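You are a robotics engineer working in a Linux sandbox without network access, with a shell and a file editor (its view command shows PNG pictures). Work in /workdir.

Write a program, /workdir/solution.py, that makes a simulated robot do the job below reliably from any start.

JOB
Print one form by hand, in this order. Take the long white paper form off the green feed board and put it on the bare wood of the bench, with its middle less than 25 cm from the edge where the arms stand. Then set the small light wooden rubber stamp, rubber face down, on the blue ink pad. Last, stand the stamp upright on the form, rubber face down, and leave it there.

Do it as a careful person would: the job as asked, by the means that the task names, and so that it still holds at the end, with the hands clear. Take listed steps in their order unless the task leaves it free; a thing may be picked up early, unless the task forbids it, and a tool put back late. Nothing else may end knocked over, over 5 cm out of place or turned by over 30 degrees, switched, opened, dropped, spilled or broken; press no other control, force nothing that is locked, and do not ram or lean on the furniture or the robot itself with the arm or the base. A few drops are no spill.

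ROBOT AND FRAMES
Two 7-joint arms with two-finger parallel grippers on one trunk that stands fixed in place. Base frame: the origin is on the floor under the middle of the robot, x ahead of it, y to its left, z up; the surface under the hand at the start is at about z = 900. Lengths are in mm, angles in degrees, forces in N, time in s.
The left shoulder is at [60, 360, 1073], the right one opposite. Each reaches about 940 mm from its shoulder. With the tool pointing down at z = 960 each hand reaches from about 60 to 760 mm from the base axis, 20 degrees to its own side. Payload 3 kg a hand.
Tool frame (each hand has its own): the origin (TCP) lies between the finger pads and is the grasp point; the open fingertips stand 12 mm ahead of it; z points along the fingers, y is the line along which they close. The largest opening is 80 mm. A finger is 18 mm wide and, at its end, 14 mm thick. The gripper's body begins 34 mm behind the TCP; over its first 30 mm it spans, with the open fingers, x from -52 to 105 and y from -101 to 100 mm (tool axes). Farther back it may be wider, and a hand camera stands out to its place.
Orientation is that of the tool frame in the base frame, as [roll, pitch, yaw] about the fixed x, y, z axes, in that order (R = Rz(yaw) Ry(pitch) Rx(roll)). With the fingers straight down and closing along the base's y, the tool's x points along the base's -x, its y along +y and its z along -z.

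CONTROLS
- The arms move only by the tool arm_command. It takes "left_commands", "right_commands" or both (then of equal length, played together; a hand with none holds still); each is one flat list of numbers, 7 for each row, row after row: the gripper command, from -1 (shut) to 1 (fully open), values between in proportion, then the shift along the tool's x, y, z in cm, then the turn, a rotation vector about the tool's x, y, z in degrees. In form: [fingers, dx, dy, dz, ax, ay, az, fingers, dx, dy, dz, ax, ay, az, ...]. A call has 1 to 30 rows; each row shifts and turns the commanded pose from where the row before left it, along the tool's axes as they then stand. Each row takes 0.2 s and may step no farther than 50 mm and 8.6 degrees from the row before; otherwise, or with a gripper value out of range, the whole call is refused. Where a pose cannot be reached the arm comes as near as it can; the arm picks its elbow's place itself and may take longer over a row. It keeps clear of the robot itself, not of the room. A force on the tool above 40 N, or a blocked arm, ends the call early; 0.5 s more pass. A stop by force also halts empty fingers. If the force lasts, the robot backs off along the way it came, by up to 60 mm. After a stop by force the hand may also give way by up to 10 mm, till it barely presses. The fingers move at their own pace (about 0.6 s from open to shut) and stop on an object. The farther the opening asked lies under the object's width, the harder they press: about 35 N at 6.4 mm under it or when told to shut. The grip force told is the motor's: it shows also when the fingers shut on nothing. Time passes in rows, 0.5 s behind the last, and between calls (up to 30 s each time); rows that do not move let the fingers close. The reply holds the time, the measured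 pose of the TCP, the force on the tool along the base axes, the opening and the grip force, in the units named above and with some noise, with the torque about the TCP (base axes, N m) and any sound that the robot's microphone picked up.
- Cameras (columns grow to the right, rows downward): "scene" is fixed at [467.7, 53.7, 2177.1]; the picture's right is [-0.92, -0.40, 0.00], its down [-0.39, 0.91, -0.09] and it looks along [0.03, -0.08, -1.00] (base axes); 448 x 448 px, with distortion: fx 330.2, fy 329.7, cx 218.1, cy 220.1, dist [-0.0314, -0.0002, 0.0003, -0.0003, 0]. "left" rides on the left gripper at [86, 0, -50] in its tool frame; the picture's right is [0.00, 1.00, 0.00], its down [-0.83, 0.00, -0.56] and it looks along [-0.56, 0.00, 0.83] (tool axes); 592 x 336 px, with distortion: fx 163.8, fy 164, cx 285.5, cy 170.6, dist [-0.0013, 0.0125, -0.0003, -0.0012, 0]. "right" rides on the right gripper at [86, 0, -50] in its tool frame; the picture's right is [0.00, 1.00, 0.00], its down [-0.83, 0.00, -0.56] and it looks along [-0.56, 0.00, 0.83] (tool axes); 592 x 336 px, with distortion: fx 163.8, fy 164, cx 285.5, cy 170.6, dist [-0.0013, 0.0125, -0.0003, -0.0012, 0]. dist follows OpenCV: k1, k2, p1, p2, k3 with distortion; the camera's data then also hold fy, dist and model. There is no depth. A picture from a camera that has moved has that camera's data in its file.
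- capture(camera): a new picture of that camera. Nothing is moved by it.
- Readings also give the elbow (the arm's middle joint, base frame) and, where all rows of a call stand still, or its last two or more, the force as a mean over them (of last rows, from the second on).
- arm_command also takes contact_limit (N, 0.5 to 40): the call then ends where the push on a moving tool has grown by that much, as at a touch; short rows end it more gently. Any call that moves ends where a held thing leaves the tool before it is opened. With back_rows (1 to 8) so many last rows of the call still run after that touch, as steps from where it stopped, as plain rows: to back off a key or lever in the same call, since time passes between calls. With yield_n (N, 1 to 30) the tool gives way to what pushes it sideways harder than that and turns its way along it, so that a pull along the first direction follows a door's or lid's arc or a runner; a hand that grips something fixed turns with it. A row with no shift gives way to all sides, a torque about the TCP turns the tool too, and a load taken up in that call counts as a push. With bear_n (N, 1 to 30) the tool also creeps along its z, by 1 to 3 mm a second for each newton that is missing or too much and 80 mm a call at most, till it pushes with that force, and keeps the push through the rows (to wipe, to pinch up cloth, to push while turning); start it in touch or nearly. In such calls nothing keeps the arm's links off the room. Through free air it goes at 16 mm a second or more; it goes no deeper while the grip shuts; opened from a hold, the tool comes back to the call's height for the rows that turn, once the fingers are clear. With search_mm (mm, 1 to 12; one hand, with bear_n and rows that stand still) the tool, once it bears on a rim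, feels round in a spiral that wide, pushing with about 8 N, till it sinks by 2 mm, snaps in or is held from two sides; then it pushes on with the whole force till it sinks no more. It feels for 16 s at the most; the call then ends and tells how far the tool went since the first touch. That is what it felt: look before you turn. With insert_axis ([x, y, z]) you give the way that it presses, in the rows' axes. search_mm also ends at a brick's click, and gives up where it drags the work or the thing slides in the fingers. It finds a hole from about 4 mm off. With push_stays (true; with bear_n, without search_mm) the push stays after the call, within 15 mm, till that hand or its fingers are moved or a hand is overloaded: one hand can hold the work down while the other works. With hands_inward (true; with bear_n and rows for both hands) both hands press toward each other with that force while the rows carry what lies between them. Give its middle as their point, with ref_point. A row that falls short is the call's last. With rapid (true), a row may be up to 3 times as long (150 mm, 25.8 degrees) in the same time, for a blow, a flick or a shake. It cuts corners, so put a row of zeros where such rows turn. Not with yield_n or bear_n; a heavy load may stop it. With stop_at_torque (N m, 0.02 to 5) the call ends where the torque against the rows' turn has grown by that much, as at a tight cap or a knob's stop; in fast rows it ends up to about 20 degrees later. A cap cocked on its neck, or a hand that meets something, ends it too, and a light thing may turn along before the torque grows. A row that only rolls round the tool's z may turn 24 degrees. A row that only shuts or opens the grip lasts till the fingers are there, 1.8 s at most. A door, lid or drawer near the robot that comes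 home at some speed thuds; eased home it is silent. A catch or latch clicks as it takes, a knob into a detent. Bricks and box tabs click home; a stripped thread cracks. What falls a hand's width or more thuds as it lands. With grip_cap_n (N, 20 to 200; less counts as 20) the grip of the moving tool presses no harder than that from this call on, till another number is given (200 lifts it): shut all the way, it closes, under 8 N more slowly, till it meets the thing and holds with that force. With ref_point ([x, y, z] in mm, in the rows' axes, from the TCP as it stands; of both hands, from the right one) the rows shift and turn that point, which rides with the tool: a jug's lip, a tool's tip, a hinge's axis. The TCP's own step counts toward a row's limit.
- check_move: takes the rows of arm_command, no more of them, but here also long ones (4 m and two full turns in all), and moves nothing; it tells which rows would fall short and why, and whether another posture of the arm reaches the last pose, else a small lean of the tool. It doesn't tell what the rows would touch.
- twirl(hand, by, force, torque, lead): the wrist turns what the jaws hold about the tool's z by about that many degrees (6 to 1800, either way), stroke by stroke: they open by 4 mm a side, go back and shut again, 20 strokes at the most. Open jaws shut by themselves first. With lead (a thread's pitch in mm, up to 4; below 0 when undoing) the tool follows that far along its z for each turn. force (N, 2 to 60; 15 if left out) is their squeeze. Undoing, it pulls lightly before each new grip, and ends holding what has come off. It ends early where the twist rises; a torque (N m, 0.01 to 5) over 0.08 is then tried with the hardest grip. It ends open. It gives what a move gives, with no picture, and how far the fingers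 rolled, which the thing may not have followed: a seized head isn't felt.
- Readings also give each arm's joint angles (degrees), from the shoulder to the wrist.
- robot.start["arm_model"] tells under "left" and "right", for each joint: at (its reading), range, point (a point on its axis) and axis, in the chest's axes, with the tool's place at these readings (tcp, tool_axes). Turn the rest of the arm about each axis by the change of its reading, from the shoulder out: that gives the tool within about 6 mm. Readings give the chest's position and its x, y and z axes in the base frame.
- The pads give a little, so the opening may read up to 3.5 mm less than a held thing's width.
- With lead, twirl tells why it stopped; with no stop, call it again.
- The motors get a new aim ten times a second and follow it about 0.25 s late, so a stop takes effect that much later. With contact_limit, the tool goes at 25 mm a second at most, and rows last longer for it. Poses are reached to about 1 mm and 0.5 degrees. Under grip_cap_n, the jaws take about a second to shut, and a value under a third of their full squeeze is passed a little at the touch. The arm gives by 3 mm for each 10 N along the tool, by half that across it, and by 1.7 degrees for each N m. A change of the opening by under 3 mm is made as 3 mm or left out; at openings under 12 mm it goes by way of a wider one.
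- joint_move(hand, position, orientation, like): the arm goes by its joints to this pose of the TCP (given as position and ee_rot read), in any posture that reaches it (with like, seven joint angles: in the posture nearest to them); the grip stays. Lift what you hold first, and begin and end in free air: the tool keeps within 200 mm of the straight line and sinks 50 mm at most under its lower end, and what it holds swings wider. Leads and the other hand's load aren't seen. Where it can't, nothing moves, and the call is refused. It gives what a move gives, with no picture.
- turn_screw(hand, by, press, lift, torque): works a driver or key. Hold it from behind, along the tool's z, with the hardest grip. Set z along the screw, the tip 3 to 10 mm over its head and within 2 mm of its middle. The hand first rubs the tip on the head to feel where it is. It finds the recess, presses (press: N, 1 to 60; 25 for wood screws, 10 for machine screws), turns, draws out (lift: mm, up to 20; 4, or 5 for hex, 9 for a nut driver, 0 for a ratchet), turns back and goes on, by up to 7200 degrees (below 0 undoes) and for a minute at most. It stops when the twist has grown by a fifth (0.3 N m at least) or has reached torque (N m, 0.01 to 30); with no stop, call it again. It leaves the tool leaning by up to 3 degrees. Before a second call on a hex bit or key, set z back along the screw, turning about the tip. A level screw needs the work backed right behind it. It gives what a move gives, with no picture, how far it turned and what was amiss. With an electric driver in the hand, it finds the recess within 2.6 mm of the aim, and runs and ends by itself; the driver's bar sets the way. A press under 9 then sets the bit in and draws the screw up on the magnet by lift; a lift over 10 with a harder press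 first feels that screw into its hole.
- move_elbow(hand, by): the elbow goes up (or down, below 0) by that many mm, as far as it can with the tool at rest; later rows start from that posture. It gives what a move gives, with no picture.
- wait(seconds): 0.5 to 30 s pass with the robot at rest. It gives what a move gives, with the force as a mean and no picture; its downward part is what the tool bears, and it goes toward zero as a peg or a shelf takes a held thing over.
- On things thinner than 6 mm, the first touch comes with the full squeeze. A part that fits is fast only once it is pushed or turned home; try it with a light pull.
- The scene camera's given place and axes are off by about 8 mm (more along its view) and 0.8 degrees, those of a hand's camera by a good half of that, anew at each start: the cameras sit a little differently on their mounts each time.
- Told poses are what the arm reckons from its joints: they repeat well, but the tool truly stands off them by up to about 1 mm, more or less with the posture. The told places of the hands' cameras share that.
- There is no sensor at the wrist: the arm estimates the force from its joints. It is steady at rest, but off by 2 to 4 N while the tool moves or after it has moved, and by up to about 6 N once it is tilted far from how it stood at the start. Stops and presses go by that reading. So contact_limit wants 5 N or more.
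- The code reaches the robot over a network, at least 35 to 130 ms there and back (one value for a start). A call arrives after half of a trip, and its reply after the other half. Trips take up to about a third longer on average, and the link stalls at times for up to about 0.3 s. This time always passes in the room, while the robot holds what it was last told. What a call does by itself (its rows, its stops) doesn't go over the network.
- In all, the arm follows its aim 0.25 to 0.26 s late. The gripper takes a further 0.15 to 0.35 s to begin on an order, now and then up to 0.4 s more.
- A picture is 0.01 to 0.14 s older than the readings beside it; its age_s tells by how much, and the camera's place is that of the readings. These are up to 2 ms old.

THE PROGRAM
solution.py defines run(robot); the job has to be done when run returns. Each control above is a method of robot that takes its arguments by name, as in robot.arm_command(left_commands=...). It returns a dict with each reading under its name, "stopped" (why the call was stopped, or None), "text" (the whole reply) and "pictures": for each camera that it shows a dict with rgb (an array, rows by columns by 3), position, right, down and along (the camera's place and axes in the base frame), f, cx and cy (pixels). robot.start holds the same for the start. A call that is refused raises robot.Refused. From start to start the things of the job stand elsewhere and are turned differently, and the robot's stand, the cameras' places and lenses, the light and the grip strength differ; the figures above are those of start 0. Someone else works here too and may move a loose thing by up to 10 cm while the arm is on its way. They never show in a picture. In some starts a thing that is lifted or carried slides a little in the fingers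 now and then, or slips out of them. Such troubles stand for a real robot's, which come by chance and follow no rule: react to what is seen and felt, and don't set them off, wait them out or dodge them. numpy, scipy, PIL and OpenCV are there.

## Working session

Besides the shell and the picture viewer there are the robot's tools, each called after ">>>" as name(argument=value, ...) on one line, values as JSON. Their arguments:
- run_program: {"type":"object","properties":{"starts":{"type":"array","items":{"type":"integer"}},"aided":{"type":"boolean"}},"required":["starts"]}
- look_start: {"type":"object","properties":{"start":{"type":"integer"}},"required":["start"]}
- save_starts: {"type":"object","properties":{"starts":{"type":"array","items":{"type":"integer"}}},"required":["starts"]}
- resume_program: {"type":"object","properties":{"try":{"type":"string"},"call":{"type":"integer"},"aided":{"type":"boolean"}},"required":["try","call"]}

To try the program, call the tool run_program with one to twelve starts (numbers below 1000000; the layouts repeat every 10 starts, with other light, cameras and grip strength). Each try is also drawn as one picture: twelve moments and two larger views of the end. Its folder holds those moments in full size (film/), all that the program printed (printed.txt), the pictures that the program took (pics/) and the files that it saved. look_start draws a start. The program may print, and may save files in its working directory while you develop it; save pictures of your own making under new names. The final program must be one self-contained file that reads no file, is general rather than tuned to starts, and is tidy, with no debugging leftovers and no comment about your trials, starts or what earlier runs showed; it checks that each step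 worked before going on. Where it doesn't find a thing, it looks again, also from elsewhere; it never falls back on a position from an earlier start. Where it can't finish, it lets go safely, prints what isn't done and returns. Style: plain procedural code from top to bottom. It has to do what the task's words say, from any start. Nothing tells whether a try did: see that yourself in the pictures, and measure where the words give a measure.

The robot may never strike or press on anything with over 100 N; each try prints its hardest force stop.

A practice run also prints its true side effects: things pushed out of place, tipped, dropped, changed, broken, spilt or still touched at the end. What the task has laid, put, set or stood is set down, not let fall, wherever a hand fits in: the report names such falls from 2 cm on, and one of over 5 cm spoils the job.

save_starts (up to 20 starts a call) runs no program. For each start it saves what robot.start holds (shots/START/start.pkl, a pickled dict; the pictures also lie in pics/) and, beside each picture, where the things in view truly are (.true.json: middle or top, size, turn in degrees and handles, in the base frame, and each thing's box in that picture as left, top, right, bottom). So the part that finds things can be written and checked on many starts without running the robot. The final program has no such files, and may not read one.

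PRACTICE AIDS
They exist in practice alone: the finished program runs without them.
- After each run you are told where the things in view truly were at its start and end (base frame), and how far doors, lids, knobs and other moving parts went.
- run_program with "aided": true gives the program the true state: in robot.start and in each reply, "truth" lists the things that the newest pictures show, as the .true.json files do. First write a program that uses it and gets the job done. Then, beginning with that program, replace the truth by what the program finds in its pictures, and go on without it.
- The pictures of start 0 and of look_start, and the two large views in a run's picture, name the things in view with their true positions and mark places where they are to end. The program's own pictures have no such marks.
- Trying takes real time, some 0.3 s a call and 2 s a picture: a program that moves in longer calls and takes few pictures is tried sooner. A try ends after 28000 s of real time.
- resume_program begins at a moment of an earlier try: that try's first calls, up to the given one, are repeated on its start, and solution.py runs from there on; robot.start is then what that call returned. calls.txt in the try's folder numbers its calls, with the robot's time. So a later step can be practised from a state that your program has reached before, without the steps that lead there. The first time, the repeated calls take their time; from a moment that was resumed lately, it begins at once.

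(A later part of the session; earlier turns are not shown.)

>>> run_program(starts=[3,4,9], aided=true)

```text
start 3: the program ran to its end; ended at 326 s after 227 calls; force stops 0; side effects: none; picture: runs/006_start3/film.png
truly, at the start (base frame, mm): overtime form middle [895.0, -103.0, 985.0], its own corners [[915.0, 110.0, 964.0], [734.0, -246.0, 986.0], [877.0, -317.0, 987.0], [1055.0, 41.0, 986.0]], 100% lying open; front bench strip top [379.0, -28.0, 900.0], turned -88.0 degrees; rubber stamp middle [613.0, 293.0, 939.0], turned 93.0 degrees; stamp pad top [450.0, -531.0, 914.0], turned 2.0 degrees; rag middle [703.0, 113.0, 919.0], its own corners [[716.0, 121.0, 900.0], [797.0, 75.0, 920.0], [761.0, 123.0, 958.0], [593.0, 156.0, 900.0]], 26% lying open; rag middle [629.0, -20.0, 918.0], its own corners [[633.0, -18.0, 900.0], [671.0, 32.0, 914.0], [637.0, 26.0, 918.0], [525.0, -32.0, 903.0]], 20% lying open; rag middle [736.0, 225.0, 913.0], its own corners [[740.0, 242.0, 901.0], [732.0, 143.0, 900.0], [725.0, 254.0, 922.0], [761.0, 335.0, 900.0]], 26% lying open; numbering head middle [779.0, 18.0, 912.0], turned -100.0 degrees; plastic spacer middle [802.0, 71.0, 903.0], turned -55.0 degrees; ink pad middle [449.0, -495.0, 908.0], turned 2.0 degrees; packing board middle [766.0, -68.0, 902.0], its own corners [[719.0, -23.0, 900.0], [714.0, -108.0, 900.0], [814.0, -114.0, 900.0], [819.0, -29.0, 900.0]], 100% lying open; tape roll middle [870.0, 71.0, 909.0], turned -88.0 degrees; small spanner middle [847.0, 19.0, 905.0], turned -78.0 degrees; lead spacer middle [847.0, 19.0, 902.0], turned -38.0 degrees; feed board middle [922.0, -229.0, 975.0], turned to -0.0 degrees (shut 0.0, open 35.0)
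truly, at the end (base frame, mm): overtime form middle [380.0, 37.0, 900.0], its own corners [[293.0, 234.0, 900.0], [307.0, -166.0, 900.0], [467.0, -160.0, 900.0], [453.0, 239.0, 900.0]], 100% lying open; front bench strip top [379.0, -28.0, 900.0], turned -88.0 degrees; rubber stamp middle [479.0, -716.0, 939.0], turned 97.0 degrees; stamp pad top [450.0, -531.0, 914.0], turned 2.0 degrees
truly, parts that move: feed board turns from 0 (shut) to 35 (open) degrees: -0 at the start, -0 to -0 on the way, -0 at the end; numbering head plunger slides from 0 (shut) to 2 (open) mm: -0 at the start, -0 to -0 on the way, -0 at the end; press switch turns from 0 (shut) to 90 (open) degrees: 0 at the start, 0 to 0 on the way, 0 at the end; platen turns from -2 (shut) to 70 (open) degrees: -0 at the start, -0 to -0 on the way, -0 at the end
Stopped: the stamp could not be set on the form. Not done: standing the stamp on the form.

start 4: the program ran to its end; ended at 139 s after 85 calls; force stops 0; side effects: none; picture: runs/006_start4/film.png
truly, at the start (base frame, mm): overtime form middle [876.0, -39.0, 985.0], its own corners [[905.0, 172.0, 964.0], [709.0, -175.0, 986.0], [849.0, -253.0, 987.0], [1042.0, 97.0, 986.0]], 100% lying open; front bench strip top [363.0, 58.0, 900.0], turned -91.0 degrees; rubber stamp middle [524.0, 203.0, 939.0], turned 45.0 degrees; stamp pad top [374.0, -403.0, 914.0], turned 105.0 degrees; rag middle [693.0, 185.0, 919.0], its own corners [[707.0, 192.0, 900.0], [785.0, 142.0, 920.0], [751.0, 191.0, 958.0], [585.0, 232.0, 900.0]], 26% lying open; rag middle [731.0, 295.0, 913.0], its own corners [[735.0, 312.0, 901.0], [724.0, 214.0, 900.0], [721.0, 324.0, 922.0], [761.0, 404.0, 900.0]], 26% lying open; rag middle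 [613.0, 55.0, 918.0], its own corners [[617.0, 57.0, 900.0], [658.0, 105.0, 914.0], [623.0, 101.0, 918.0], [509.0, 48.0, 903.0]], 20% lying open; plastic spacer middle [790.0, 138.0, 903.0], turned -57.0 degrees; numbering head middle [765.0, 87.0, 912.0], turned -103.0 degrees; brass plug middle [800.0, 94.0, 903.0], turned -71.0 degrees; tape roll middle [858.0, 135.0, 909.0], turned -91.0 degrees; small spanner middle [833.0, 84.0, 905.0], turned -81.0 degrees; lead spacer middle [833.0, 84.0, 902.0], turned -41.0 degrees; ink pad middle [340.0, -413.0, 908.0], turned 105.0 degrees; bottle cap middle [896.0, 140.0, 907.0], turned -91.0 degrees; packing board middle [749.0, 0.0, 902.0], its own corners [[703.0, 48.0, 900.0], [695.0, -37.0, 900.0], [794.0, -47.0, 900.0], [803.0, 38.0, 900.0]], 100% lying open
truly, at the end (base frame, mm): overtime form middle [370.0, 20.0, 900.0], its own corners [[293.0, 221.0, 900.0], [288.0, -179.0, 900.0], [447.0, -181.0, 900.0], [453.0, 219.0, 900.0]], 100% lying open; front bench strip top [363.0, 58.0, 900.0], turned -91.0 degrees; rubber stamp middle [368.0, 20.0, 939.0], turned -84.0 degrees; stamp pad top [374.0, -403.0, 914.0], turned 105.0 degrees; ink pad middle [340.0, -413.0, 908.0], turned 105.0 degrees
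truly, parts that move: feed board turns from 0 (shut) to 35 (open) degrees: -0 at the start, -0 to -0 on the way, -0 at the end; numbering head plunger slides from 0 (shut) to 2 (open) mm: -0 at the start, -0 to -0 on the way, -0 at the end
The form lies on the bench with the inked stamp standing on it.

start 9: the program ran to its end; ended at 408 s after 338 calls; force stops 0; side effects: none; picture: runs/006_start9/film.png
truly, at the start (base frame, mm): overtime form middle [859.0, 9.0, 985.0], its own corners [[894.0, 220.0, 964.0], [689.0, -122.0, 986.0], [827.0, -203.0, 987.0], [1030.0, 141.0, 986.0]], 100% lying open; front bench strip top [350.0, 120.0, 900.0], turned -92.0 degrees; rubber stamp middle [591.0, 438.0, 939.0], turned -47.0 degrees; stamp pad top [356.0, -299.0, 914.0], turned -93.0 degrees; rag middle [683.0, 238.0, 919.0], its own corners [[697.0, 245.0, 900.0], [774.0, 193.0, 920.0], [742.0, 243.0, 958.0], [576.0, 288.0, 900.0]], 26% lying open; rag middle [724.0, 347.0, 913.0], its own corners [[729.0, 364.0, 901.0], [714.0, 266.0, 900.0], [715.0, 377.0, 922.0], [757.0, 455.0, 900.0]], 26% lying open; feed board middle [878.0, -118.0, 975.0], turned to -0.0 degrees (shut 0.0, open 35.0); rag middle [600.0, 111.0, 918.0], its own corners [[604.0, 112.0, 900.0], [646.0, 159.0, 914.0], [611.0, 156.0, 918.0], [495.0, 106.0, 903.0]], 20% lying open; numbering head middle [752.0, 138.0, 912.0], turned -104.0 degrees; numbering head plunger middle [765.0, 135.0, 920.0], slid to -0.0 (shut 0.0, open 2.0); plastic spacer middle [779.0, 189.0, 903.0], turned -59.0 degrees; bolt middle [804.0, 177.0, 906.0], turned -92.0 degrees; brass plug middle [787.0, 144.0, 903.0], turned -72.0 degrees; press switch middle [852.0, -500.0, 978.0],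 turned to 0.0 degrees (shut 0.0, open 90.0); wash dish middle [665.0, -518.0, 919.0], turned -92.0 degrees; ink pad middle [392.0, -301.0, 908.0], turned -93.0 degrees
truly, at the end (base frame, mm): overtime form middle [354.0, 9.0, 900.0], its own corners [[280.0, 212.0, 900.0], [268.0, -188.0, 900.0], [428.0, -193.0, 900.0], [440.0, 207.0, 900.0]], 100% lying open; front bench strip top [350.0, 120.0, 900.0], turned -92.0 degrees; rubber stamp middle [490.0, -190.0, 939.0], turned -95.0 degrees; stamp pad top [356.0, -299.0, 914.0], turned -93.0 degrees; ink pad middle [392.0, -301.0, 908.0], turned -93.0 degrees; rag middle [600.0, 111.0, 918.0], its own corners [[604.0, 112.0, 900.0], [646.0, 159.0, 914.0], [611.0, 156.0, 918.0], [495.0, 106.0, 903.0]], 20% lying open; packing board middle [734.0, 53.0, 902.0], its own corners [[690.0, 101.0, 900.0], [679.0, 17.0, 900.0], [778.0, 4.0, 900.0], [789.0, 88.0, 900.0]], 100% lying open; wash dish middle [665.0, -518.0, 919.0], turned -92.0 degrees; feed board middle [878.0, -118.0, 975.0], turned to -0.0 degrees (shut 0.0, open 35.0); numbering head middle [752.0, 138.0, 912.0], turned -104.0 degrees
truly, parts that move: feed board turns from 0 (shut) to 35 (open) degrees: -0 at the start, -0 to -0 on the way, -0 at the end; numbering head plunger slides from 0 (shut) to 2 (open) mm: -0 at the start, -0 to -0 on the way, -0 at the end; press switch turns from 0 (shut) to 90 (open) degrees: 0 at the start, 0 to 0 on the way, 0 at the end
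Stopped: the stamp could not be set on the form. Not done: standing the stamp on the form.
```

```bash
cd /workdir && cat dev/main.py
```

```text
"""Print one form by hand: lay the form on the bench, ink the stamp, stand it on the form.

Lengths are in mm and angles in degrees, in the base frame. The axes of a thing or a tool are the
columns of a matrix. Everything is located with the two hand cameras.
"""
import cv2
import numpy as np
from scipy.optimize import least_squares, minimize
from scipy.spatial.transform import Rotation

UP = np.array([0.0, 0.0, 1.0])
SIDE = {"left": 1, "right": -1}
OTHER = {"left": "right", "right": "left"}

# Heights and sizes of the things.
BENCH = 900.0
PAD_TOP = BENCH + 14
BOARD_TOP = BENCH + 86
FORM = np.array([400.0, 160.0])
BOARD = np.array([550.0, 260.0])
PAD = np.array([96.0, 58.0])
TIN = np.array([110.0, 216.0])   # the pad's tin, with room for its open lid on either side
KNOB = 61.0                      # from the stamp's rubber face to the widest part of its knob

# The stamp's shape, as the corners of three convex parts, and the ways in which it can rest.
CIRCLE = np.linspace(0, 2 * np.pi, 16, endpoint=False)
BLOCK = np.array([[x, y, z] for z in (15.5, 4.5) for x in (-30, 30) for y in (-14.5, 14.5)])
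NECK = np.array([[r * np.cos(a), r * np.sin(a), z] for z, r in ((15.5, 8.5), (37, 7.7)) for a in CIRCLE])
BULB = np.array([[r * np.cos(a), r * np.sin(a), z] for a in CIRCLE
                 for z, r in ((36, 7.7), (55, 14.2), (61, 15.2), (67, 14.4), (73, 9.5), (78, 1))])
RESTS = (([0, 0], 0.0), ([90, 0], 15.5), ([0, 110], 30.0))   # turns about x and y, height of the foot
ON_A_TOP = np.diag([5.0, 5, 5, 10, 10, 10])[[0, 1, 5]]       # shifts and turns that a fit may try
ANY_WAY = np.diag([4.0, 4, 4, 6, 6, 8])

# Standard colours, to which every picture is brought.
WOOD = np.array([120.0, 96.0, 74.0])
WHITE = np.array([235.0, 232.0, 228.0])

CELL = 5.0            # of the map of the bench
CARRY_HEIGHT = 30.0   # of the stamp's face over the bench, where the way is clear

readings = {}   # the latest readings
opening = {}    # the opening last asked of each hand
cameras = {}    # each hand camera's mounting error and colours
known = {}      # the bench's edge, and where the things were last seen


class Unfinished(Exception):
    """The job cannot go on."""


# ---------------------------------------------------------------- geometry

def turn(axes, degrees):
    return Rotation.from_euler(axes, degrees, degrees=True).as_matrix()


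def angle_between(axes, other):
    return np.degrees(Rotation.from_matrix(axes.T @ other).magnitude())


def heading_of(vector):
    return float(np.degrees(np.arctan2(vector[1], vector[0])))


def tilt_of(axes):
    return float(np.degrees(np.arccos(np.clip(axes[2, 2], -1, 1))))


def wrap(angle, period=360):
    return (angle + period / 2) % period - period / 2


def at_height(point, z):
    return np.array([point[0], point[1], z])


def ramp(values, low, high):
    return np.clip((values - low) / (high - low), 0, 1)


def grid(x0, x1, y0, y1, z, step):
    x, y = np.meshgrid(np.arange(x0, x1, step), np.arange(y0, y1, step), indexing="ij")
    return np.stack([x, y, np.full(x.shape, float(z))], -1)


def outside(points, rectangle, size):
    """How far the points lie outside a level rectangle; below 0 inside it."""
    local = (points - rectangle["middle"]) @ turn("z", rectangle["yaw"])
    return (np.abs(local[..., :2]) - size / 2).max(-1)


def inward(points):
    """Distance from the bench's front edge."""
    return (points - known["edge"]) @ turn("z", known["bench yaw"])[:, 0]


# ---------------------------------------------------------------- arms

def pose(hand):
    return np.array(readings[hand + "_position"], float), turn("xyz", readings[hand + "_ee_rot"])


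def tool(heading, lean=0.0, roll=0.0):
    """Tool axes: fingers down, leant toward the heading, then rolled about the fingers."""
    return turn("z", heading) @ turn("y", -lean) @ np.diag([-1.0, 1.0, -1.0]) @ turn("z", roll)


def shoulder(hand):
    return np.array([60.0, 360.0 * SIDE[hand], 1073.0])


def bearing(hand, point):
    return heading_of(point - shoulder(hand))


def slack(hand, points, axes):
    """How far the wrist stays from full stretch and from full fold with the tool in this pose."""
    wrist = points - 207 * axes[:, 2] - shoulder(hand)
    along = wrist @ axes[:, 2]
    span = np.hypot(along, np.sqrt(np.maximum((wrist ** 2).sum(-1) - along ** 2, 0)) - 88)
    return np.minimum(719 - span, span - 225)


def rows_through(hand, poses, step, twist):
    point, axes = pose(hand)
    rows = []
    for goal, goal_axes in poses:
        swing = Rotation.from_matrix(axes.T @ goal_axes).as_rotvec(degrees=True)
        count = int(max(np.linalg.norm(goal - point) / step, np.linalg.norm(swing) / twist)) + 1
        for i in range(count):
            now = axes @ Rotation.from_rotvec(swing * i / count, degrees=True).as_matrix()
            rows.append([opening[hand] / 40 - 1, *((goal - point) @ now / count / 10), *(swing / count)])
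        point, axes = goal, goal_axes
    return rows


def play(robot, hand, rows, **options):
    """Run the rows; False if they were stopped."""
    for first in range(0, len(rows), 30):
        commands = [float(value) for row in rows[first:first + 30] for value in row]
        readings.update(robot.arm_command(**{hand + "_commands": commands}, **options))
        if readings["stopped"]:
            return False
    return True


def move(robot, hand, *poses, step=45.0, twist=8.0, **options):
    """Take the tool through the poses in straight lines; True if it got there."""
    ran = play(robot, hand, rows_through(hand, poses, step, twist), **options)
    point, axes = pose(hand)
    return ran and np.linalg.norm(point - poses[-1][0]) < 6 and angle_between(axes, poses[-1][1]) < 3


def set_fingers(robot, hand, width):
    opening[hand] = width
    play(robot, hand, [[width / 40 - 1, 0, 0, 0, 0, 0, 0]] * 2)


def rise(robot, hand, z):
    point, axes = pose(hand)
    return point[2] >= z or move(robot, hand, (at_height(point, z), axes), step=30)


def hover(robot, hand, point, axes):
    """Take the empty hand to a pose over the bench by a high way, or by its joints if that falls short."""
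    start, start_axes = pose(hand)
    way = []
    if np.linalg.norm((point - start)[:2]) > 130 or angle_between(start_axes, axes) > 100:
        level = BENCH + 210
        way = [(at_height(start, max(start[2], level)), start_axes)]
        if angle_between(start_axes, axes) > 100:
            between = at_height((start + point) / 2, max(point[2], level))
            way.append((between, tool(bearing(hand, between))))
        way.append((at_height(point, max(point[2], level)), axes))
    if move(robot, hand, *way, (point, axes)):
        return True
    rise(robot, hand, BENCH + 210)
    above = at_height(point, max(point[2], BENCH + 230))
    try:
        readings.update(robot.joint_move(hand=hand, position=above.tolist(), like=known[hand + " posture"],
                                         orientation=Rotation.from_matrix(axes).as_euler("xyz", degrees=True).tolist()))
    except robot.Refused:
        return False
    return move(robot, hand, (point, axes))


def park(robot, hand):
    """Put the hand high up on its own side, from where it overlooks the front of the bench."""
    point = np.array([270.0, 380.0 * SIDE[hand], BENCH + 400])
    if np.linalg.norm(pose(hand)[0] - point) > 10:
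        opening[hand] = 80
        if not hover(robot, hand, point, tool(0)):
            raise Unfinished(f"the {hand} arm cannot get out of the way")


# ---------------------------------------------------------------- cameras

def project(view, points):
    """Pixels of base frame points; far outside the picture for points that are not in view."""
    local = (points - view["eye"]) @ view["axes"].T
    depth = np.maximum(local[..., 2], 1e-3)
    x, y = local[..., 0] / depth, local[..., 1] / depth
    r = np.minimum(x * x + y * y, 6.0)
    k1, k2, p1, p2, k3 = view["dist"]
    gain = 1 + r * (k1 + r * (k2 + r * k3))
    lens = np.stack([x * gain + 2 * p1 * x * y + p2 * (r + 2 * x * x),
                     y * gain + 2 * p2 * x * y + p1 * (r + 2 * y * y)], -1)
    return np.clip(lens * view["focal"] + view["middle"], -2000, 2000)


def unproject(view, pixels, z):
    """Where the pixels' lines of sight meet the level z."""
    lens = (np.asarray(pixels, float).reshape(-1, 1, 2) - view["middle"]) / view["focal"]
    flat = cv2.undistortPointsIter(lens, np.eye(3), view["dist"], None, None, (cv2.TERM_CRITERIA_COUNT, 30, 0))
    rays = np.c_[flat[:, 0], np.ones(len(flat))] @ view["axes"]
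    return view["eye"] + rays * (z - view["eye"][2]) / np.minimum(rays[:, 2:], -1e-3)


def sample(view, image, points):
    """The image's values at a grid of base frame points, and which of the points are in sight."""
    pixels = project(view, points).astype(np.float32)
    return cv2.remap(image, pixels, None, cv2.INTER_LINEAR), cv2.remap(view["free"], pixels, None, cv2.INTER_NEAREST) > 0


def paint(view, points, image, value, origin=(0, 0), zoom=1):
    """Fill the outline of a convex body in an image."""
    pixels = ((project(view, points) - origin + 0.5) * zoom - 0.5) * 16
    cv2.fillConvexPoly(image, cv2.convexHull(pixels.round().astype(np.int32)), value, cv2.LINE_8, 4)


def remount(view, error):
    """The view with its camera shifted and turned along its own axes."""
    twist = Rotation.from_rotvec(error[3:], degrees=True).as_matrix()
    return dict(view, eye=view["eye"] + error[:3] @ view["axes"], axes=twist @ view["axes"])


def snapshot(robot, hand):
    """An uncorrected view from a hand at rest; "free" marks the pixels that the hand does not hide."""
    readings.update(robot.wait(seconds=0.5))
    picture = robot.capture(camera=hand)["pictures"][hand]
    free = np.ones(picture["rgb"].shape[:2], np.uint8)
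    free[int(0.6 * len(free)):] = 0
    return {"rgb": picture["rgb"].astype(np.float32), "free": free, "eye": np.array(picture["position"], float),
            "axes": np.array([picture["right"], picture["down"], picture["along"]], float),
            "focal": np.array([picture["f"], picture.get("fy", picture["f"])]),
            "middle": np.array([picture["cx"], picture["cy"]]),
            "dist": np.array(picture.get("dist", np.zeros(5)), float),
            "hand": pose(hand), "width": readings[hand + "_grip_width"]}


def develop(view, hand):
    """The view with its mounting error taken out, in standard colours and exposed by the wood in it."""
    error, gains, gamma = cameras[hand]
    view = remount(view, error)
    point, axes = view["hand"]
    free = np.ones_like(view["free"])
    free[int(0.86 * len(free)):] = 0
    for side in (1, -1):
        finger = np.array([[x, side * (view["width"] / 2 + y), z] for x in (-13, 13)
                           for y, z in ((-2, 15), (18, 15), (-2, -34), (36, -34))])
        paint(view, point + finger @ axes.T, free, 0)
    view["free"] = free
    rgb = cv2.GaussianBlur((gains * view["rgb"] ** gamma).astype(np.float32), (0, 0), 0.7) + 1
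    colours, seen = sample(view, rgb, grid(200, 640, -700, 600, BENCH, 6))
    wood = colours[seen & is_wood(colours)]
    if len(wood) < 200:
        wood = WOOD[None] * [1.05, 1, 0.95]
    exposure = float(np.clip(WOOD[1] / np.median(wood[:, 1]), 0.75, 1.3))
    return dict(view, rgb=rgb * exposure, yellow=exposure * float(np.percentile(wood[:, 0] - wood[:, 2], 90)))


def look(robot, hand):
    return develop(snapshot(robot, hand), hand)


def wood_colour(view):
    colours, seen = sample(view, view["rgb"], grid(280, 460, -600, 500, BENCH, 8))
    return np.median(colours[seen], axis=0)


def learn_colours(views):
    """Channel gains and a gamma that bring a camera's white and wood to their standard colours."""
    wood = np.median([wood_colour(view) for view in views], axis=0)
    pixels = np.concatenate([cv2.blur(view["rgb"], (3, 3)).reshape(-1, 3) for view in views])
    light = pixels.sum(1)
    white = np.median(pixels[light >= np.percentile(light, 98.5)], axis=0)
    gamma = np.log(WOOD[1] / WHITE[1]) / np.log(wood[1] / white[1])
    share = 0.4 if white.max() > 250 else 0.2   # a clipped white tells less about the colour cast
    return (WHITE / white ** gamma) ** (1 - share) * (WOOD / wood ** gamma) ** share, gamma


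def match_grain(views):
    """Marks in the bench's wood that two views share: (first view, second view, pixels in each)."""
    step, half, search = 1.5, 16, 14
    rim = half + search
    x, y, _ = np.mean([view["eye"] for view in views], axis=0)
    points = grid(x - 200, x + 360, y - 350, y + 350, BENCH, step)
    details, usable, matches = [], [], []
    for view in views:
        rgb, seen = sample(view, view["rgb"], points)
        grey = np.log(rgb.mean(2) + 10)
        details.append(cv2.GaussianBlur(grey, (0, 0), 1.5) - cv2.GaussianBlur(grey, (0, 0), 8))
        wooden = np.abs(np.log(cv2.blur(rgb, (3, 3)) + 10) - np.log(wood_colour(view) + 10)).max(2) < 0.6
        mask = cv2.erode((seen & wooden).astype(np.uint8), np.ones((2 * half + 7, 2 * half + 7)))
        usable.append(np.pad(mask[rim:-rim, rim:-rim], rim))
    for i, j in zip(*np.triu_indices(len(views), 1)):
        marks = cv2.goodFeaturesToTrack(details[i], 60, 0.01, 16, mask=usable[i] & usable[j], blockSize=11)
        found = []
        for col, row in [] if marks is None else marks[:, 0].astype(int):
            patch = details[i][row - half:row + half + 1, col - half:col + half + 1]
            around = details[j][row - rim:row + rim + 1, col - rim:col + rim + 1]
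            likeness = cv2.matchTemplate(around, patch, cv2.TM_CCOEFF_NORMED)
            _, best, _, (c, r) = cv2.minMaxLoc(likeness)
            if best > 0.75 and min(r, c) > 0 and max(r, c) < 2 * search:
                fine = [(a - b) / (2 * (a + b - 2 * best) - 1e-9)
                        for a, b in (likeness[[r - 1, r + 1], c], likeness[r, [c - 1, c + 1]])]
                shift = step * np.array([r - search + fine[0], c - search + fine[1], 0])
                found.append([points[row, col], points[row, col] + shift])
        if found:
            found = np.array(found)
            matches.append((i, j, project(views[i], found[:, 0]), project(views[j], found[:, 1])))
    return matches


def mounting_error(views):
    """The camera's error that makes the views agree on the bench, and on how many marks they then agree."""
    error, agreed = np.zeros(6), 0
    for softness in (4.0, 1.0):
        matches = match_grain([remount(view, error) for view in views])
        if not matches:
            break

        def gaps(trial):
            moved = [remount(view, trial) for view in views]
            return np.concatenate([unproject(moved[i], a, BENCH) - unproject(moved[j], b, BENCH)
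                                   for i, j, a, b in matches])[:, :2]

        error = least_squares(lambda e: np.r_[gaps(e).ravel(), e / [5, 5, 5, 0.6, 0.6, 0.6]], error,
                              loss="cauchy", f_scale=softness, x_scale=[1, 1, 1, 0.2, 0.2, 0.2]).x
< truncated lines 342-688 >
...er it."""
    return sheet_poses(hand, middle, turn("z", known["bench yaw"])[:, 0], (
        (65, 265, 10), (70, 170, 12), (45, 148, 14), (15, 125, 18), (-25, 90, 25), (-50, 55, 30), (-65, 32, 30),
        (-105, 34, 30), (-95, 130, 15)))


def least_slack(hand, poses):
    return min(slack(hand, point, axes) for point, axes in poses)


def stamping_slack(hand, points):
    """The slack of an upright hand that works the stamp at these points, from its grip up to its first look."""
    return np.minimum(*(slack(hand, points * [1, 1, 0] + (BENCH + z) * UP, tool(0)) for z in (60, 170)))


def choose_form_place(hand):
    """The middle of a clear stretch along the front edge that this hand and the pad's hand both reach."""
    room = clearance(known["bare"] & (outside(MAP, known["pad"], TIN) > 0) & ~near_stamp(40))
    axes = turn("z", known["bench yaw"])
    sheet = grid(-80, 81, -200, 201, 0, 20) @ axes.T
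    pad_hand = max(SIDE, key=lambda h: stamping_slack(h, known["pad"]["middle"]))

    def merit(middle):
        reach = min(least_slack(hand, laying_poses(hand, middle)), stamping_slack(pad_hand, middle))
        apart = abs(middle[1] + 100 * SIDE[pad_hand])   # leave the middle free for handing the stamp over
        return 3 * min(map_value(room, middle + sheet).min(), 40) + 2 * min(reach, 35) - 0.1 * apart

    return max((known["edge"] + axes @ [125, along, 0] for along in range(-400, 401, 10)), key=merit)


def view_form_on_board(robot):
    """The form and the board as seen from close by, or None if the form is not on the board."""
    hand, point, heading = "right", np.array([500.0, -200.0, BENCH + 340]), 0.0
    for attempt in range(4):
        park(robot, OTHER[hand])
        opening[hand] = 80
        hover(robot, hand, point, tool(heading, 15))
        view = look(robot, hand)
        form = find_form_on_board(view)
        board = form and find_board(view)
        if board and form["found"].min() >= 0.5:
            return form, board
        if form:
            point = at_height(form["middle"] - (230 + 30 * attempt) * across(form), BENCH + 300)
            heading = heading_of(across(form))
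            hand = max(SIDE, key=lambda h: min(slack(h, point, tool(heading, 15)), 30) + (h == hand))
        else:
            hand = OTHER[hand]
            point, heading = np.array([520.0, 60.0 * attempt * SIDE[hand], BENCH + 320]), -20.0 * SIDE[hand]
    return None


def pinch_form(robot, form, edge):
    """Take the form by its overhanging edge and lift it; returns the hand that holds it, or None."""
    direction = across(form)
    hand = max(SIDE, key=lambda h: least_slack(h, pinch_poses(h, edge, direction)))
    park(robot, OTHER[hand])
    opening[hand] = 60
    over, before, *_ = pinch_poses(hand, edge, direction)
    if not (hover(robot, hand, *over) and move(robot, hand, before, step=25)):
        move(robot, hand, over)
        return None
    view = look(robot, hand)
    points = edge + np.linspace(0, 60, 13)[:, None] * before[1][:, 0]
    seen, clear = find_edges(view, paper_white(view), points, np.tile(-direction, (13, 1)), 22)
    if clear.mean() > 0.6:
        edge = edge + direction * np.median((seen - edge)[clear] @ direction)
        _, before, around, *lift = pinch_poses(hand, edge, direction)
        if move(robot, hand, before, around, step=8, contact_limit=10):
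            set_fingers(robot, hand, 0)
            if holds_form(hand) and move(robot, hand, *lift, step=15, twist=4) and holds_form(hand):
                return hand
            set_fingers(robot, hand, 60)
    if pose(hand)[0][2] < over[0][2]:
        move(robot, hand, before, over, step=20)
    return None


def holds_form(hand):
    return 0.5 < readings[hand + "_grip_width"] < 6


def lay_form(robot, hand):
    """Carry the hanging form to a clear place and roll it out there."""
    update_map([look(robot, OTHER[hand])])
    over, *down, out, away = laying_poses(hand, choose_form_place(hand))
    if move(robot, hand, over, step=25, twist=4) and holds_form(hand):
        move(robot, hand, *down, step=14, twist=4)
    set_fingers(robot, hand, 25)
    if pose(hand)[0][2] < BENCH + 60:
        move(robot, hand, out, away, step=15)


def view_form_on_bench(robot, hand):
    park(robot, OTHER[hand])
    opening[hand] = 80
    for x, y in ((330, 60 * SIDE[hand]), (470, 0), (330, 300 * SIDE[hand])):
        hover(robot, hand, np.array([x, y, BENCH + 290]), tool(0))
        form = find_form_on_bench(look(robot, hand))
        if form is not None and form["found"].min() >= 0.3:
            return form
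    return None


def form_in_place(form):
    """Whether the form lies flat, wholly on the bench, near enough to the front edge and clear of the pad."""
    sheet = form["middle"] + grid(-200, 201, -80, 81, 0, 20) @ turn("z", form["yaw"]).T
    return (np.abs(form["size"] - FORM).max() < 12 and inward(form["middle"]) < 225 and inward(sheet).min() > 0
            and outside(sheet, known["pad"], PAD + 14).min() > 0)


def place_form(robot):
    for _ in range(5):
        seen = view_form_on_board(robot)
        if seen is None:
            break
        form, board = seen
        lengthwise = np.array(sorted(np.arange(-100, 101, 5), key=abs))[:, None] * turn("z", form["yaw"])[:, 0]
        edge = form["middle"] - across(form) * form["size"][1] / 2 + lengthwise
        overhang = outside(edge, board, board["size"])
        hand = pinch_form(robot, form, edge[np.argmax(overhang > 34)])
        if hand is None:
            continue
        lay_form(robot, hand)
        form = view_form_on_bench(robot, hand)
        if form is not None and form_in_place(form):
            known["form"] = form
            return
    raise Unfinished("the form could not be laid on the bench")


# ---------------------------------------------------------------- steps 2 and 3: the stamp

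def choose_handover(hands):
    """A bare spot that these hands reach, on the way from the stamp to the pad."""
    room = clearance((known["bare"] | near_stamp(70)) & (outside(MAP, known["pad"], TIN) > 0)
                     & (outside(MAP, known["form"], FORM) > 0))
    reach = np.min([stamping_slack(hand, MAP) for hand in hands], axis=0)
    way = np.linalg.norm(MAP - known["stamp"]["foot"], axis=-1) + np.linalg.norm(MAP - known["pad"]["middle"], axis=-1)
    merit = 2 * np.minimum(room, 80) + 4 * np.minimum(reach, 40) - 0.1 * way - 5 * np.maximum(abs(inward(MAP) - 190) - 90, 0)
    return MAP[np.unravel_index(merit.argmax(), merit.shape)]


def plan_way(start, goal):
    """Corners of a way for the stamp's foot: low round what is in the way if possible, else over it."""
    flat = (outside(MAP, known["pad"], TIN) < 25) | (outside(MAP, known["form"], FORM) < 25)
    room = clearance(known["bare"] | flat | near_stamp(90))
    corners = np.vstack([(start + goal) / 2, MAP[::5, ::5][abs(inward(MAP[::5, ::5]) - 190) < 100]])
    shares = np.linspace(0, 1, 30)[:, None, None]
    points = np.concatenate([start + shares * (corners - start), goal + shares * (corners - goal)])
    needed = np.minimum(55, np.minimum(map_value(room, start), map_value(room, goal)) - CELL)
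    clear = map_value(room, points).min(0) >= max(needed, 35)
    length = np.linalg.norm((corners - start)[:, :2], axis=1) + np.linalg.norm((corners - goal)[:, :2], axis=1)
    z = BENCH + (CARRY_HEIGHT if clear.any() else 100)
    return [at_height(point, z) for point in (start, corners[np.argmin(length + 1e4 * ~clear)], goal)]


def holds_stamp(hand):
    return 18 < readings[hand + "_grip_width"] < 35


def in_hand(hand, stamp):
    """The stamp's foot and axes in the tool's frame."""
    point, axes = pose(hand)
    return (stamp["foot"] - point) @ axes, axes.T @ stamp["axes"]


def holding_pose(grip, foot, axes):
    """The tool's pose that puts the held stamp's foot here, with these axes."""
    tool_axes = axes @ grip[1].T
    return foot - tool_axes @ grip[0], tool_axes


def pick_stamp(robot, hand, heading):
    """Close in on the stamp, looking again at each stage, and grip its knob; returns the grip, or None."""
    park(robot, OTHER[hand])
    opening[hand] = 66
    axes = tool(heading)
    close = np.linalg.norm(pose(hand)[0] - known["stamp"]["knob"]) < 80
    for _ in range(5):
        aim = known["stamp"]["knob"]
        if not hover(robot, hand, aim + (55 if close else 110) * UP, axes):
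            return None
        stamp = find_stamp(look(robot, hand))
        if stamp is None and not close:
            return None
        settled = close and stamp is not None and np.linalg.norm(stamp["knob"] - aim) < 8
        known["stamp"], close = stamp or known["stamp"], stamp is not None
        if settled:
            break
    else:
        return None
    above = (stamp["knob"] + 55 * UP, axes)
    if move(robot, hand, (stamp["knob"] + 38 * UP, axes), (stamp["knob"] - 3 * UP, axes), step=8, contact_limit=8):
        view = look(robot, hand)
        check = fit_stamp(view, light_wood(view), stamp["foot"], stamp["axes"], ON_A_TOP)
        if check["match"] > 0.6 and np.linalg.norm(check["knob"] - stamp["knob"]) < 7:
            set_fingers(robot, hand, 0)
            if holds_stamp(hand):
                grip = in_hand(hand, stamp)
                return grip[0] - [0, (grip[0] + KNOB * grip[1][:, 2])[1], 0], grip[1]
            set_fingers(robot, hand, 66)
    move(robot, hand, above, step=20)
    return None


def check_grip(view, hand, grip):
    """The grip as the view shows it, if the stamp has shifted in the fingers; else the grip as it was."""
    point, axes = pose(hand)
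    foot, stamp_axes = point + axes @ grip[0], axes @ grip[1]
    seen = fit_stamp(view, light_wood(view), foot, stamp_axes, ANY_WAY)
    shifted = np.linalg.norm(seen["foot"] - foot) > 6 or angle_between(seen["axes"], stamp_axes) > 6
    return in_hand(hand, seen) if shifted and seen["match"] > 0.8 else grip


def lower_stamp(robot, hand, grip, foot, axes):
    """Lower the stamp till it touches; True if it did so at the height of the surface."""
    point, tool_axes = holding_pose(grip, foot, axes)
    if not move(robot, hand, (at_height(point, pose(hand)[0][2]), tool_axes), step=20, twist=5) or not holds_stamp(hand):
        return False
    for _ in range(2):
        move(robot, hand, (point - 10 * UP, tool_axes), step=2.2, contact_limit=6)
        if pose(hand)[0][2] < point[2] + 7:
            return holds_stamp(hand)
    return False


def let_go(robot, hand):
    set_fingers(robot, hand, 66)
    point, axes = pose(hand)
    move(robot, hand, (point + 58 * UP, axes), step=20)


def carry_stamp(robot, hand, goal, name=None, finder=None):
    """Pick the stamp up and set it down on the middle of the goal, which the finder looks for again on arrival."""
    start, yaw = known["stamp"]["foot"], heading_of(known["stamp"]["axes"][:, 0])
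    swing = bearing(hand, goal["middle"]) - bearing(hand, start)
    extra = wrap(goal["yaw"] - yaw - swing, 180) if finder else 0
    grip = pick_stamp(robot, hand, bearing(hand, start) - extra / 2)
    if grip is None:
        return False
    start, start_yaw = known["stamp"]["foot"], heading_of(known["stamp"]["axes"][:, 0])
    yaw = start_yaw + swing + extra
    done = False
    for beyond, higher in ((45, 0), (45, 0), (110, 15), (60, 110), (45, 0)):
        yaw += wrap(goal["yaw"] - yaw, 180) if finder else 0
        axes = turn("z", yaw)
        lookout = goal["middle"] - (beyond if finder else 0) * holding_pose(grip, start, axes)[1][:, 0]
        way = plan_way(start, lookout)
        way[-1] = way[-1] + higher * UP
        poses = [holding_pose(grip, p, turn("z", y)) for p, y in zip(way, np.linspace(start_yaw, yaw, 3))]
        move(robot, hand, poses[0], step=15)
        if not (holds_stamp(hand) and move(robot, hand, *poses[1:], step=28, twist=6) and holds_stamp(hand)):
            break
        start, start_yaw = way[-1], yaw
        view = look(robot, hand)
        grip = check_grip(view, hand, grip)
        seen = finder(view) if finder else goal
        if seen is None:
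            continue
        near, goal = np.linalg.norm(seen["middle"] - goal["middle"]) < 60, seen
        if finder:
            known[name] = seen
            yaw += wrap(goal["yaw"] - yaw, 180)
        if near and not higher:
            done = lower_stamp(robot, hand, grip, goal["middle"], turn("z", yaw))
            if done or not holds_stamp(hand):
                break
    if holds_stamp(hand) and not done:
        put_aside(robot, hand, grip)
    let_go(robot, hand)
    return done


def put_aside(robot, hand, grip):
    """Set a stamp that cannot reach its goal down on bare wood."""
    point, axes = pose(hand)
    upright = turn("z", heading_of((axes @ grip[1])[:, 0]))
    spot = choose_handover([hand])
    move(robot, hand, *[holding_pose(grip, p, upright) for p in plan_way(point + axes @ grip[0], spot)], step=28)
    lower_stamp(robot, hand, grip, spot, upright)


def bring_stamp(robot, name, size, margin, finder):
    """Get the stamp to stand on the pad or the form; out of one hand's reach, it changes hands on the bench."""
    for _ in range(8):
        foot, goal = known["stamp"]["foot"], known[name]
        both = {h: min(stamping_slack(h, foot), stamping_slack(h, goal["middle"])) for h in SIDE}
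        hand = max(SIDE, key=lambda h: min(both[h], 30) - 0.01 * np.linalg.norm(pose(h)[0] - foot))
        direct = both[hand] > 15
        if direct:
            set_down = carry_stamp(robot, hand, goal, name, finder)
        else:
            hand = max(SIDE, key=lambda h: stamping_slack(h, foot))
            set_down = carry_stamp(robot, hand, {"middle": choose_handover(SIDE)})
        view = look(robot, hand)
        seen = finder(view) if direct else None
        known[name] = seen or known[name]
        stamp = find_stamp(view)
        if stamp is None:
            survey(robot)
            stamp = known["stamp"]
        known["stamp"] = stamp
        if direct and set_down and stands_on(stamp, known[name], size, margin):
            return
    raise Unfinished(f"the stamp could not be set on the {name}")


# ---------------------------------------------------------------- the job

def run(robot):
    for store in (readings, cameras, known):
        store.clear()
    readings.update(robot.start)
    opening.update(left=80, right=80)
    to_do = ["laying the form on the bench", "setting the stamp on the ink pad", "standing the stamp on the form"]
    try:
        get_bearings(robot)
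        place_form(robot)
        to_do.pop(0)
        survey(robot)
        bring_stamp(robot, "pad", PAD, -2, find_pad)
        to_do.pop(0)
        bring_stamp(robot, "form", FORM, 10, find_form_on_bench)
        to_do.pop(0)
        for hand in SIDE:
            park(robot, hand)
        print("The form lies on the bench with the inked stamp standing on it.")
    except (Unfinished, robot.Refused) as trouble:
        print(f"Stopped: {trouble}. Not done: {', '.join(to_do) or 'parking the arms'}.")
```

```bash
cd /workdir && cat dev/harness.py && ls runs
```

```text
# ======== dev harness
import pickle as _pk, time as _tm, sys as _sys
_log = open("log.txt", "w")
def _L(*a): print(*a, file=_log, flush=True)
def _fmt(v):
    if isinstance(v, dict): return "{" + " ".join(f"{k}={_fmt(x)}" for k, x in v.items() if k not in ("rgb", "free", "knob")) + "}"
    if isinstance(v, np.ndarray):
        if v.shape == (3, 3): return f"[yaw{heading_of(v[:,0]):.0f} tilt{tilt_of(v):.0f}]"
        return str(np.round(v, 1).tolist())
    if isinstance(v, (tuple, list)): return "(" + ", ".join(_fmt(x) for x in v) + ")"
    if isinstance(v, (float, np.floating)): return f"{v:.2f}"
    return str(v)
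class _Rec:
    def __init__(s, r): s.r = r; s.start = r.start; s.Refused = r.Refused; s.n = 0; s.k = 0
    def __getattr__(s, name):
        def call(**kw):
            s.n += 1
            rep = getattr(s.r, name)(**kw)
            if name == "capture":
                h = kw["camera"]; T = {t["name"]: t for t in rep.get("truth", [])}
                _pk.dump({"pic": rep["pictures"][h], "hand": h, "readings": {k: v for k, v in readings.items() if k not in ("pictures", "arm_model")}, "truth": T, "known": {k: v for k, v in known.items() if k != "bare"}, "by": _sys._getframe(3).f_code.co_name}, open(f"c{s.n:03d}.pkl", "wb"))
                _L(s.n, "capture", h, *[f"<{n[-5:]} {T[n].get('centre', T[n].get('top'))} {T[n].get('yaw', '')} {T[n].get('tilt', T[n].get('lies_open', ''))}>" for n in ("overtime form", "rubber stamp", "stamp pad") if n in T])
            elif name == "check_move": _L(s.n, name, {k: v for k, v in rep.items() if k != "truth"})
            elif name != "wait":
                h = kw.get("hand") or ("left" if "left_commands" in kw else "right")
                _L(s.n, name[:5], h, "t", rep["time"], rep[h + "_position"], "w", rep[h + "_grip_width"], "q", [round(q) for q in rep[h + "_joint angles"]], (rep["stopped"] or "")[:90], *[l for l in rep["text"].split("\n") if "sound" in l or "short" in l or "thud" in l])
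            return rep
        return call
def _wrap(name):
    f = globals()[name]
    def g(*a, **k):
        r = f(*a, **k)
        if name != "move" or not r: _L("   ", name, _fmt(r))
        return r
    globals()[name] = g
for _n in "move mounting_error find_bench_edge find_pad find_stamp find_form_on_board find_form_on_bench find_board choose_form_place choose_handover plan_way pinch_form pick_stamp check_grip lower_stamp carry_stamp form_in_place stands_on".split() + list(globals().get("_MORE", [])):
    if _n in globals(): _wrap(_n)
_run = globals().get("_test", run)
def run(robot):
    _run(_Rec(robot))
002_start0
003_start0
004_start0
005_start0
005_start1
005_start2
005_start8
005_start9
006_start3
006_start4
006_start9
```

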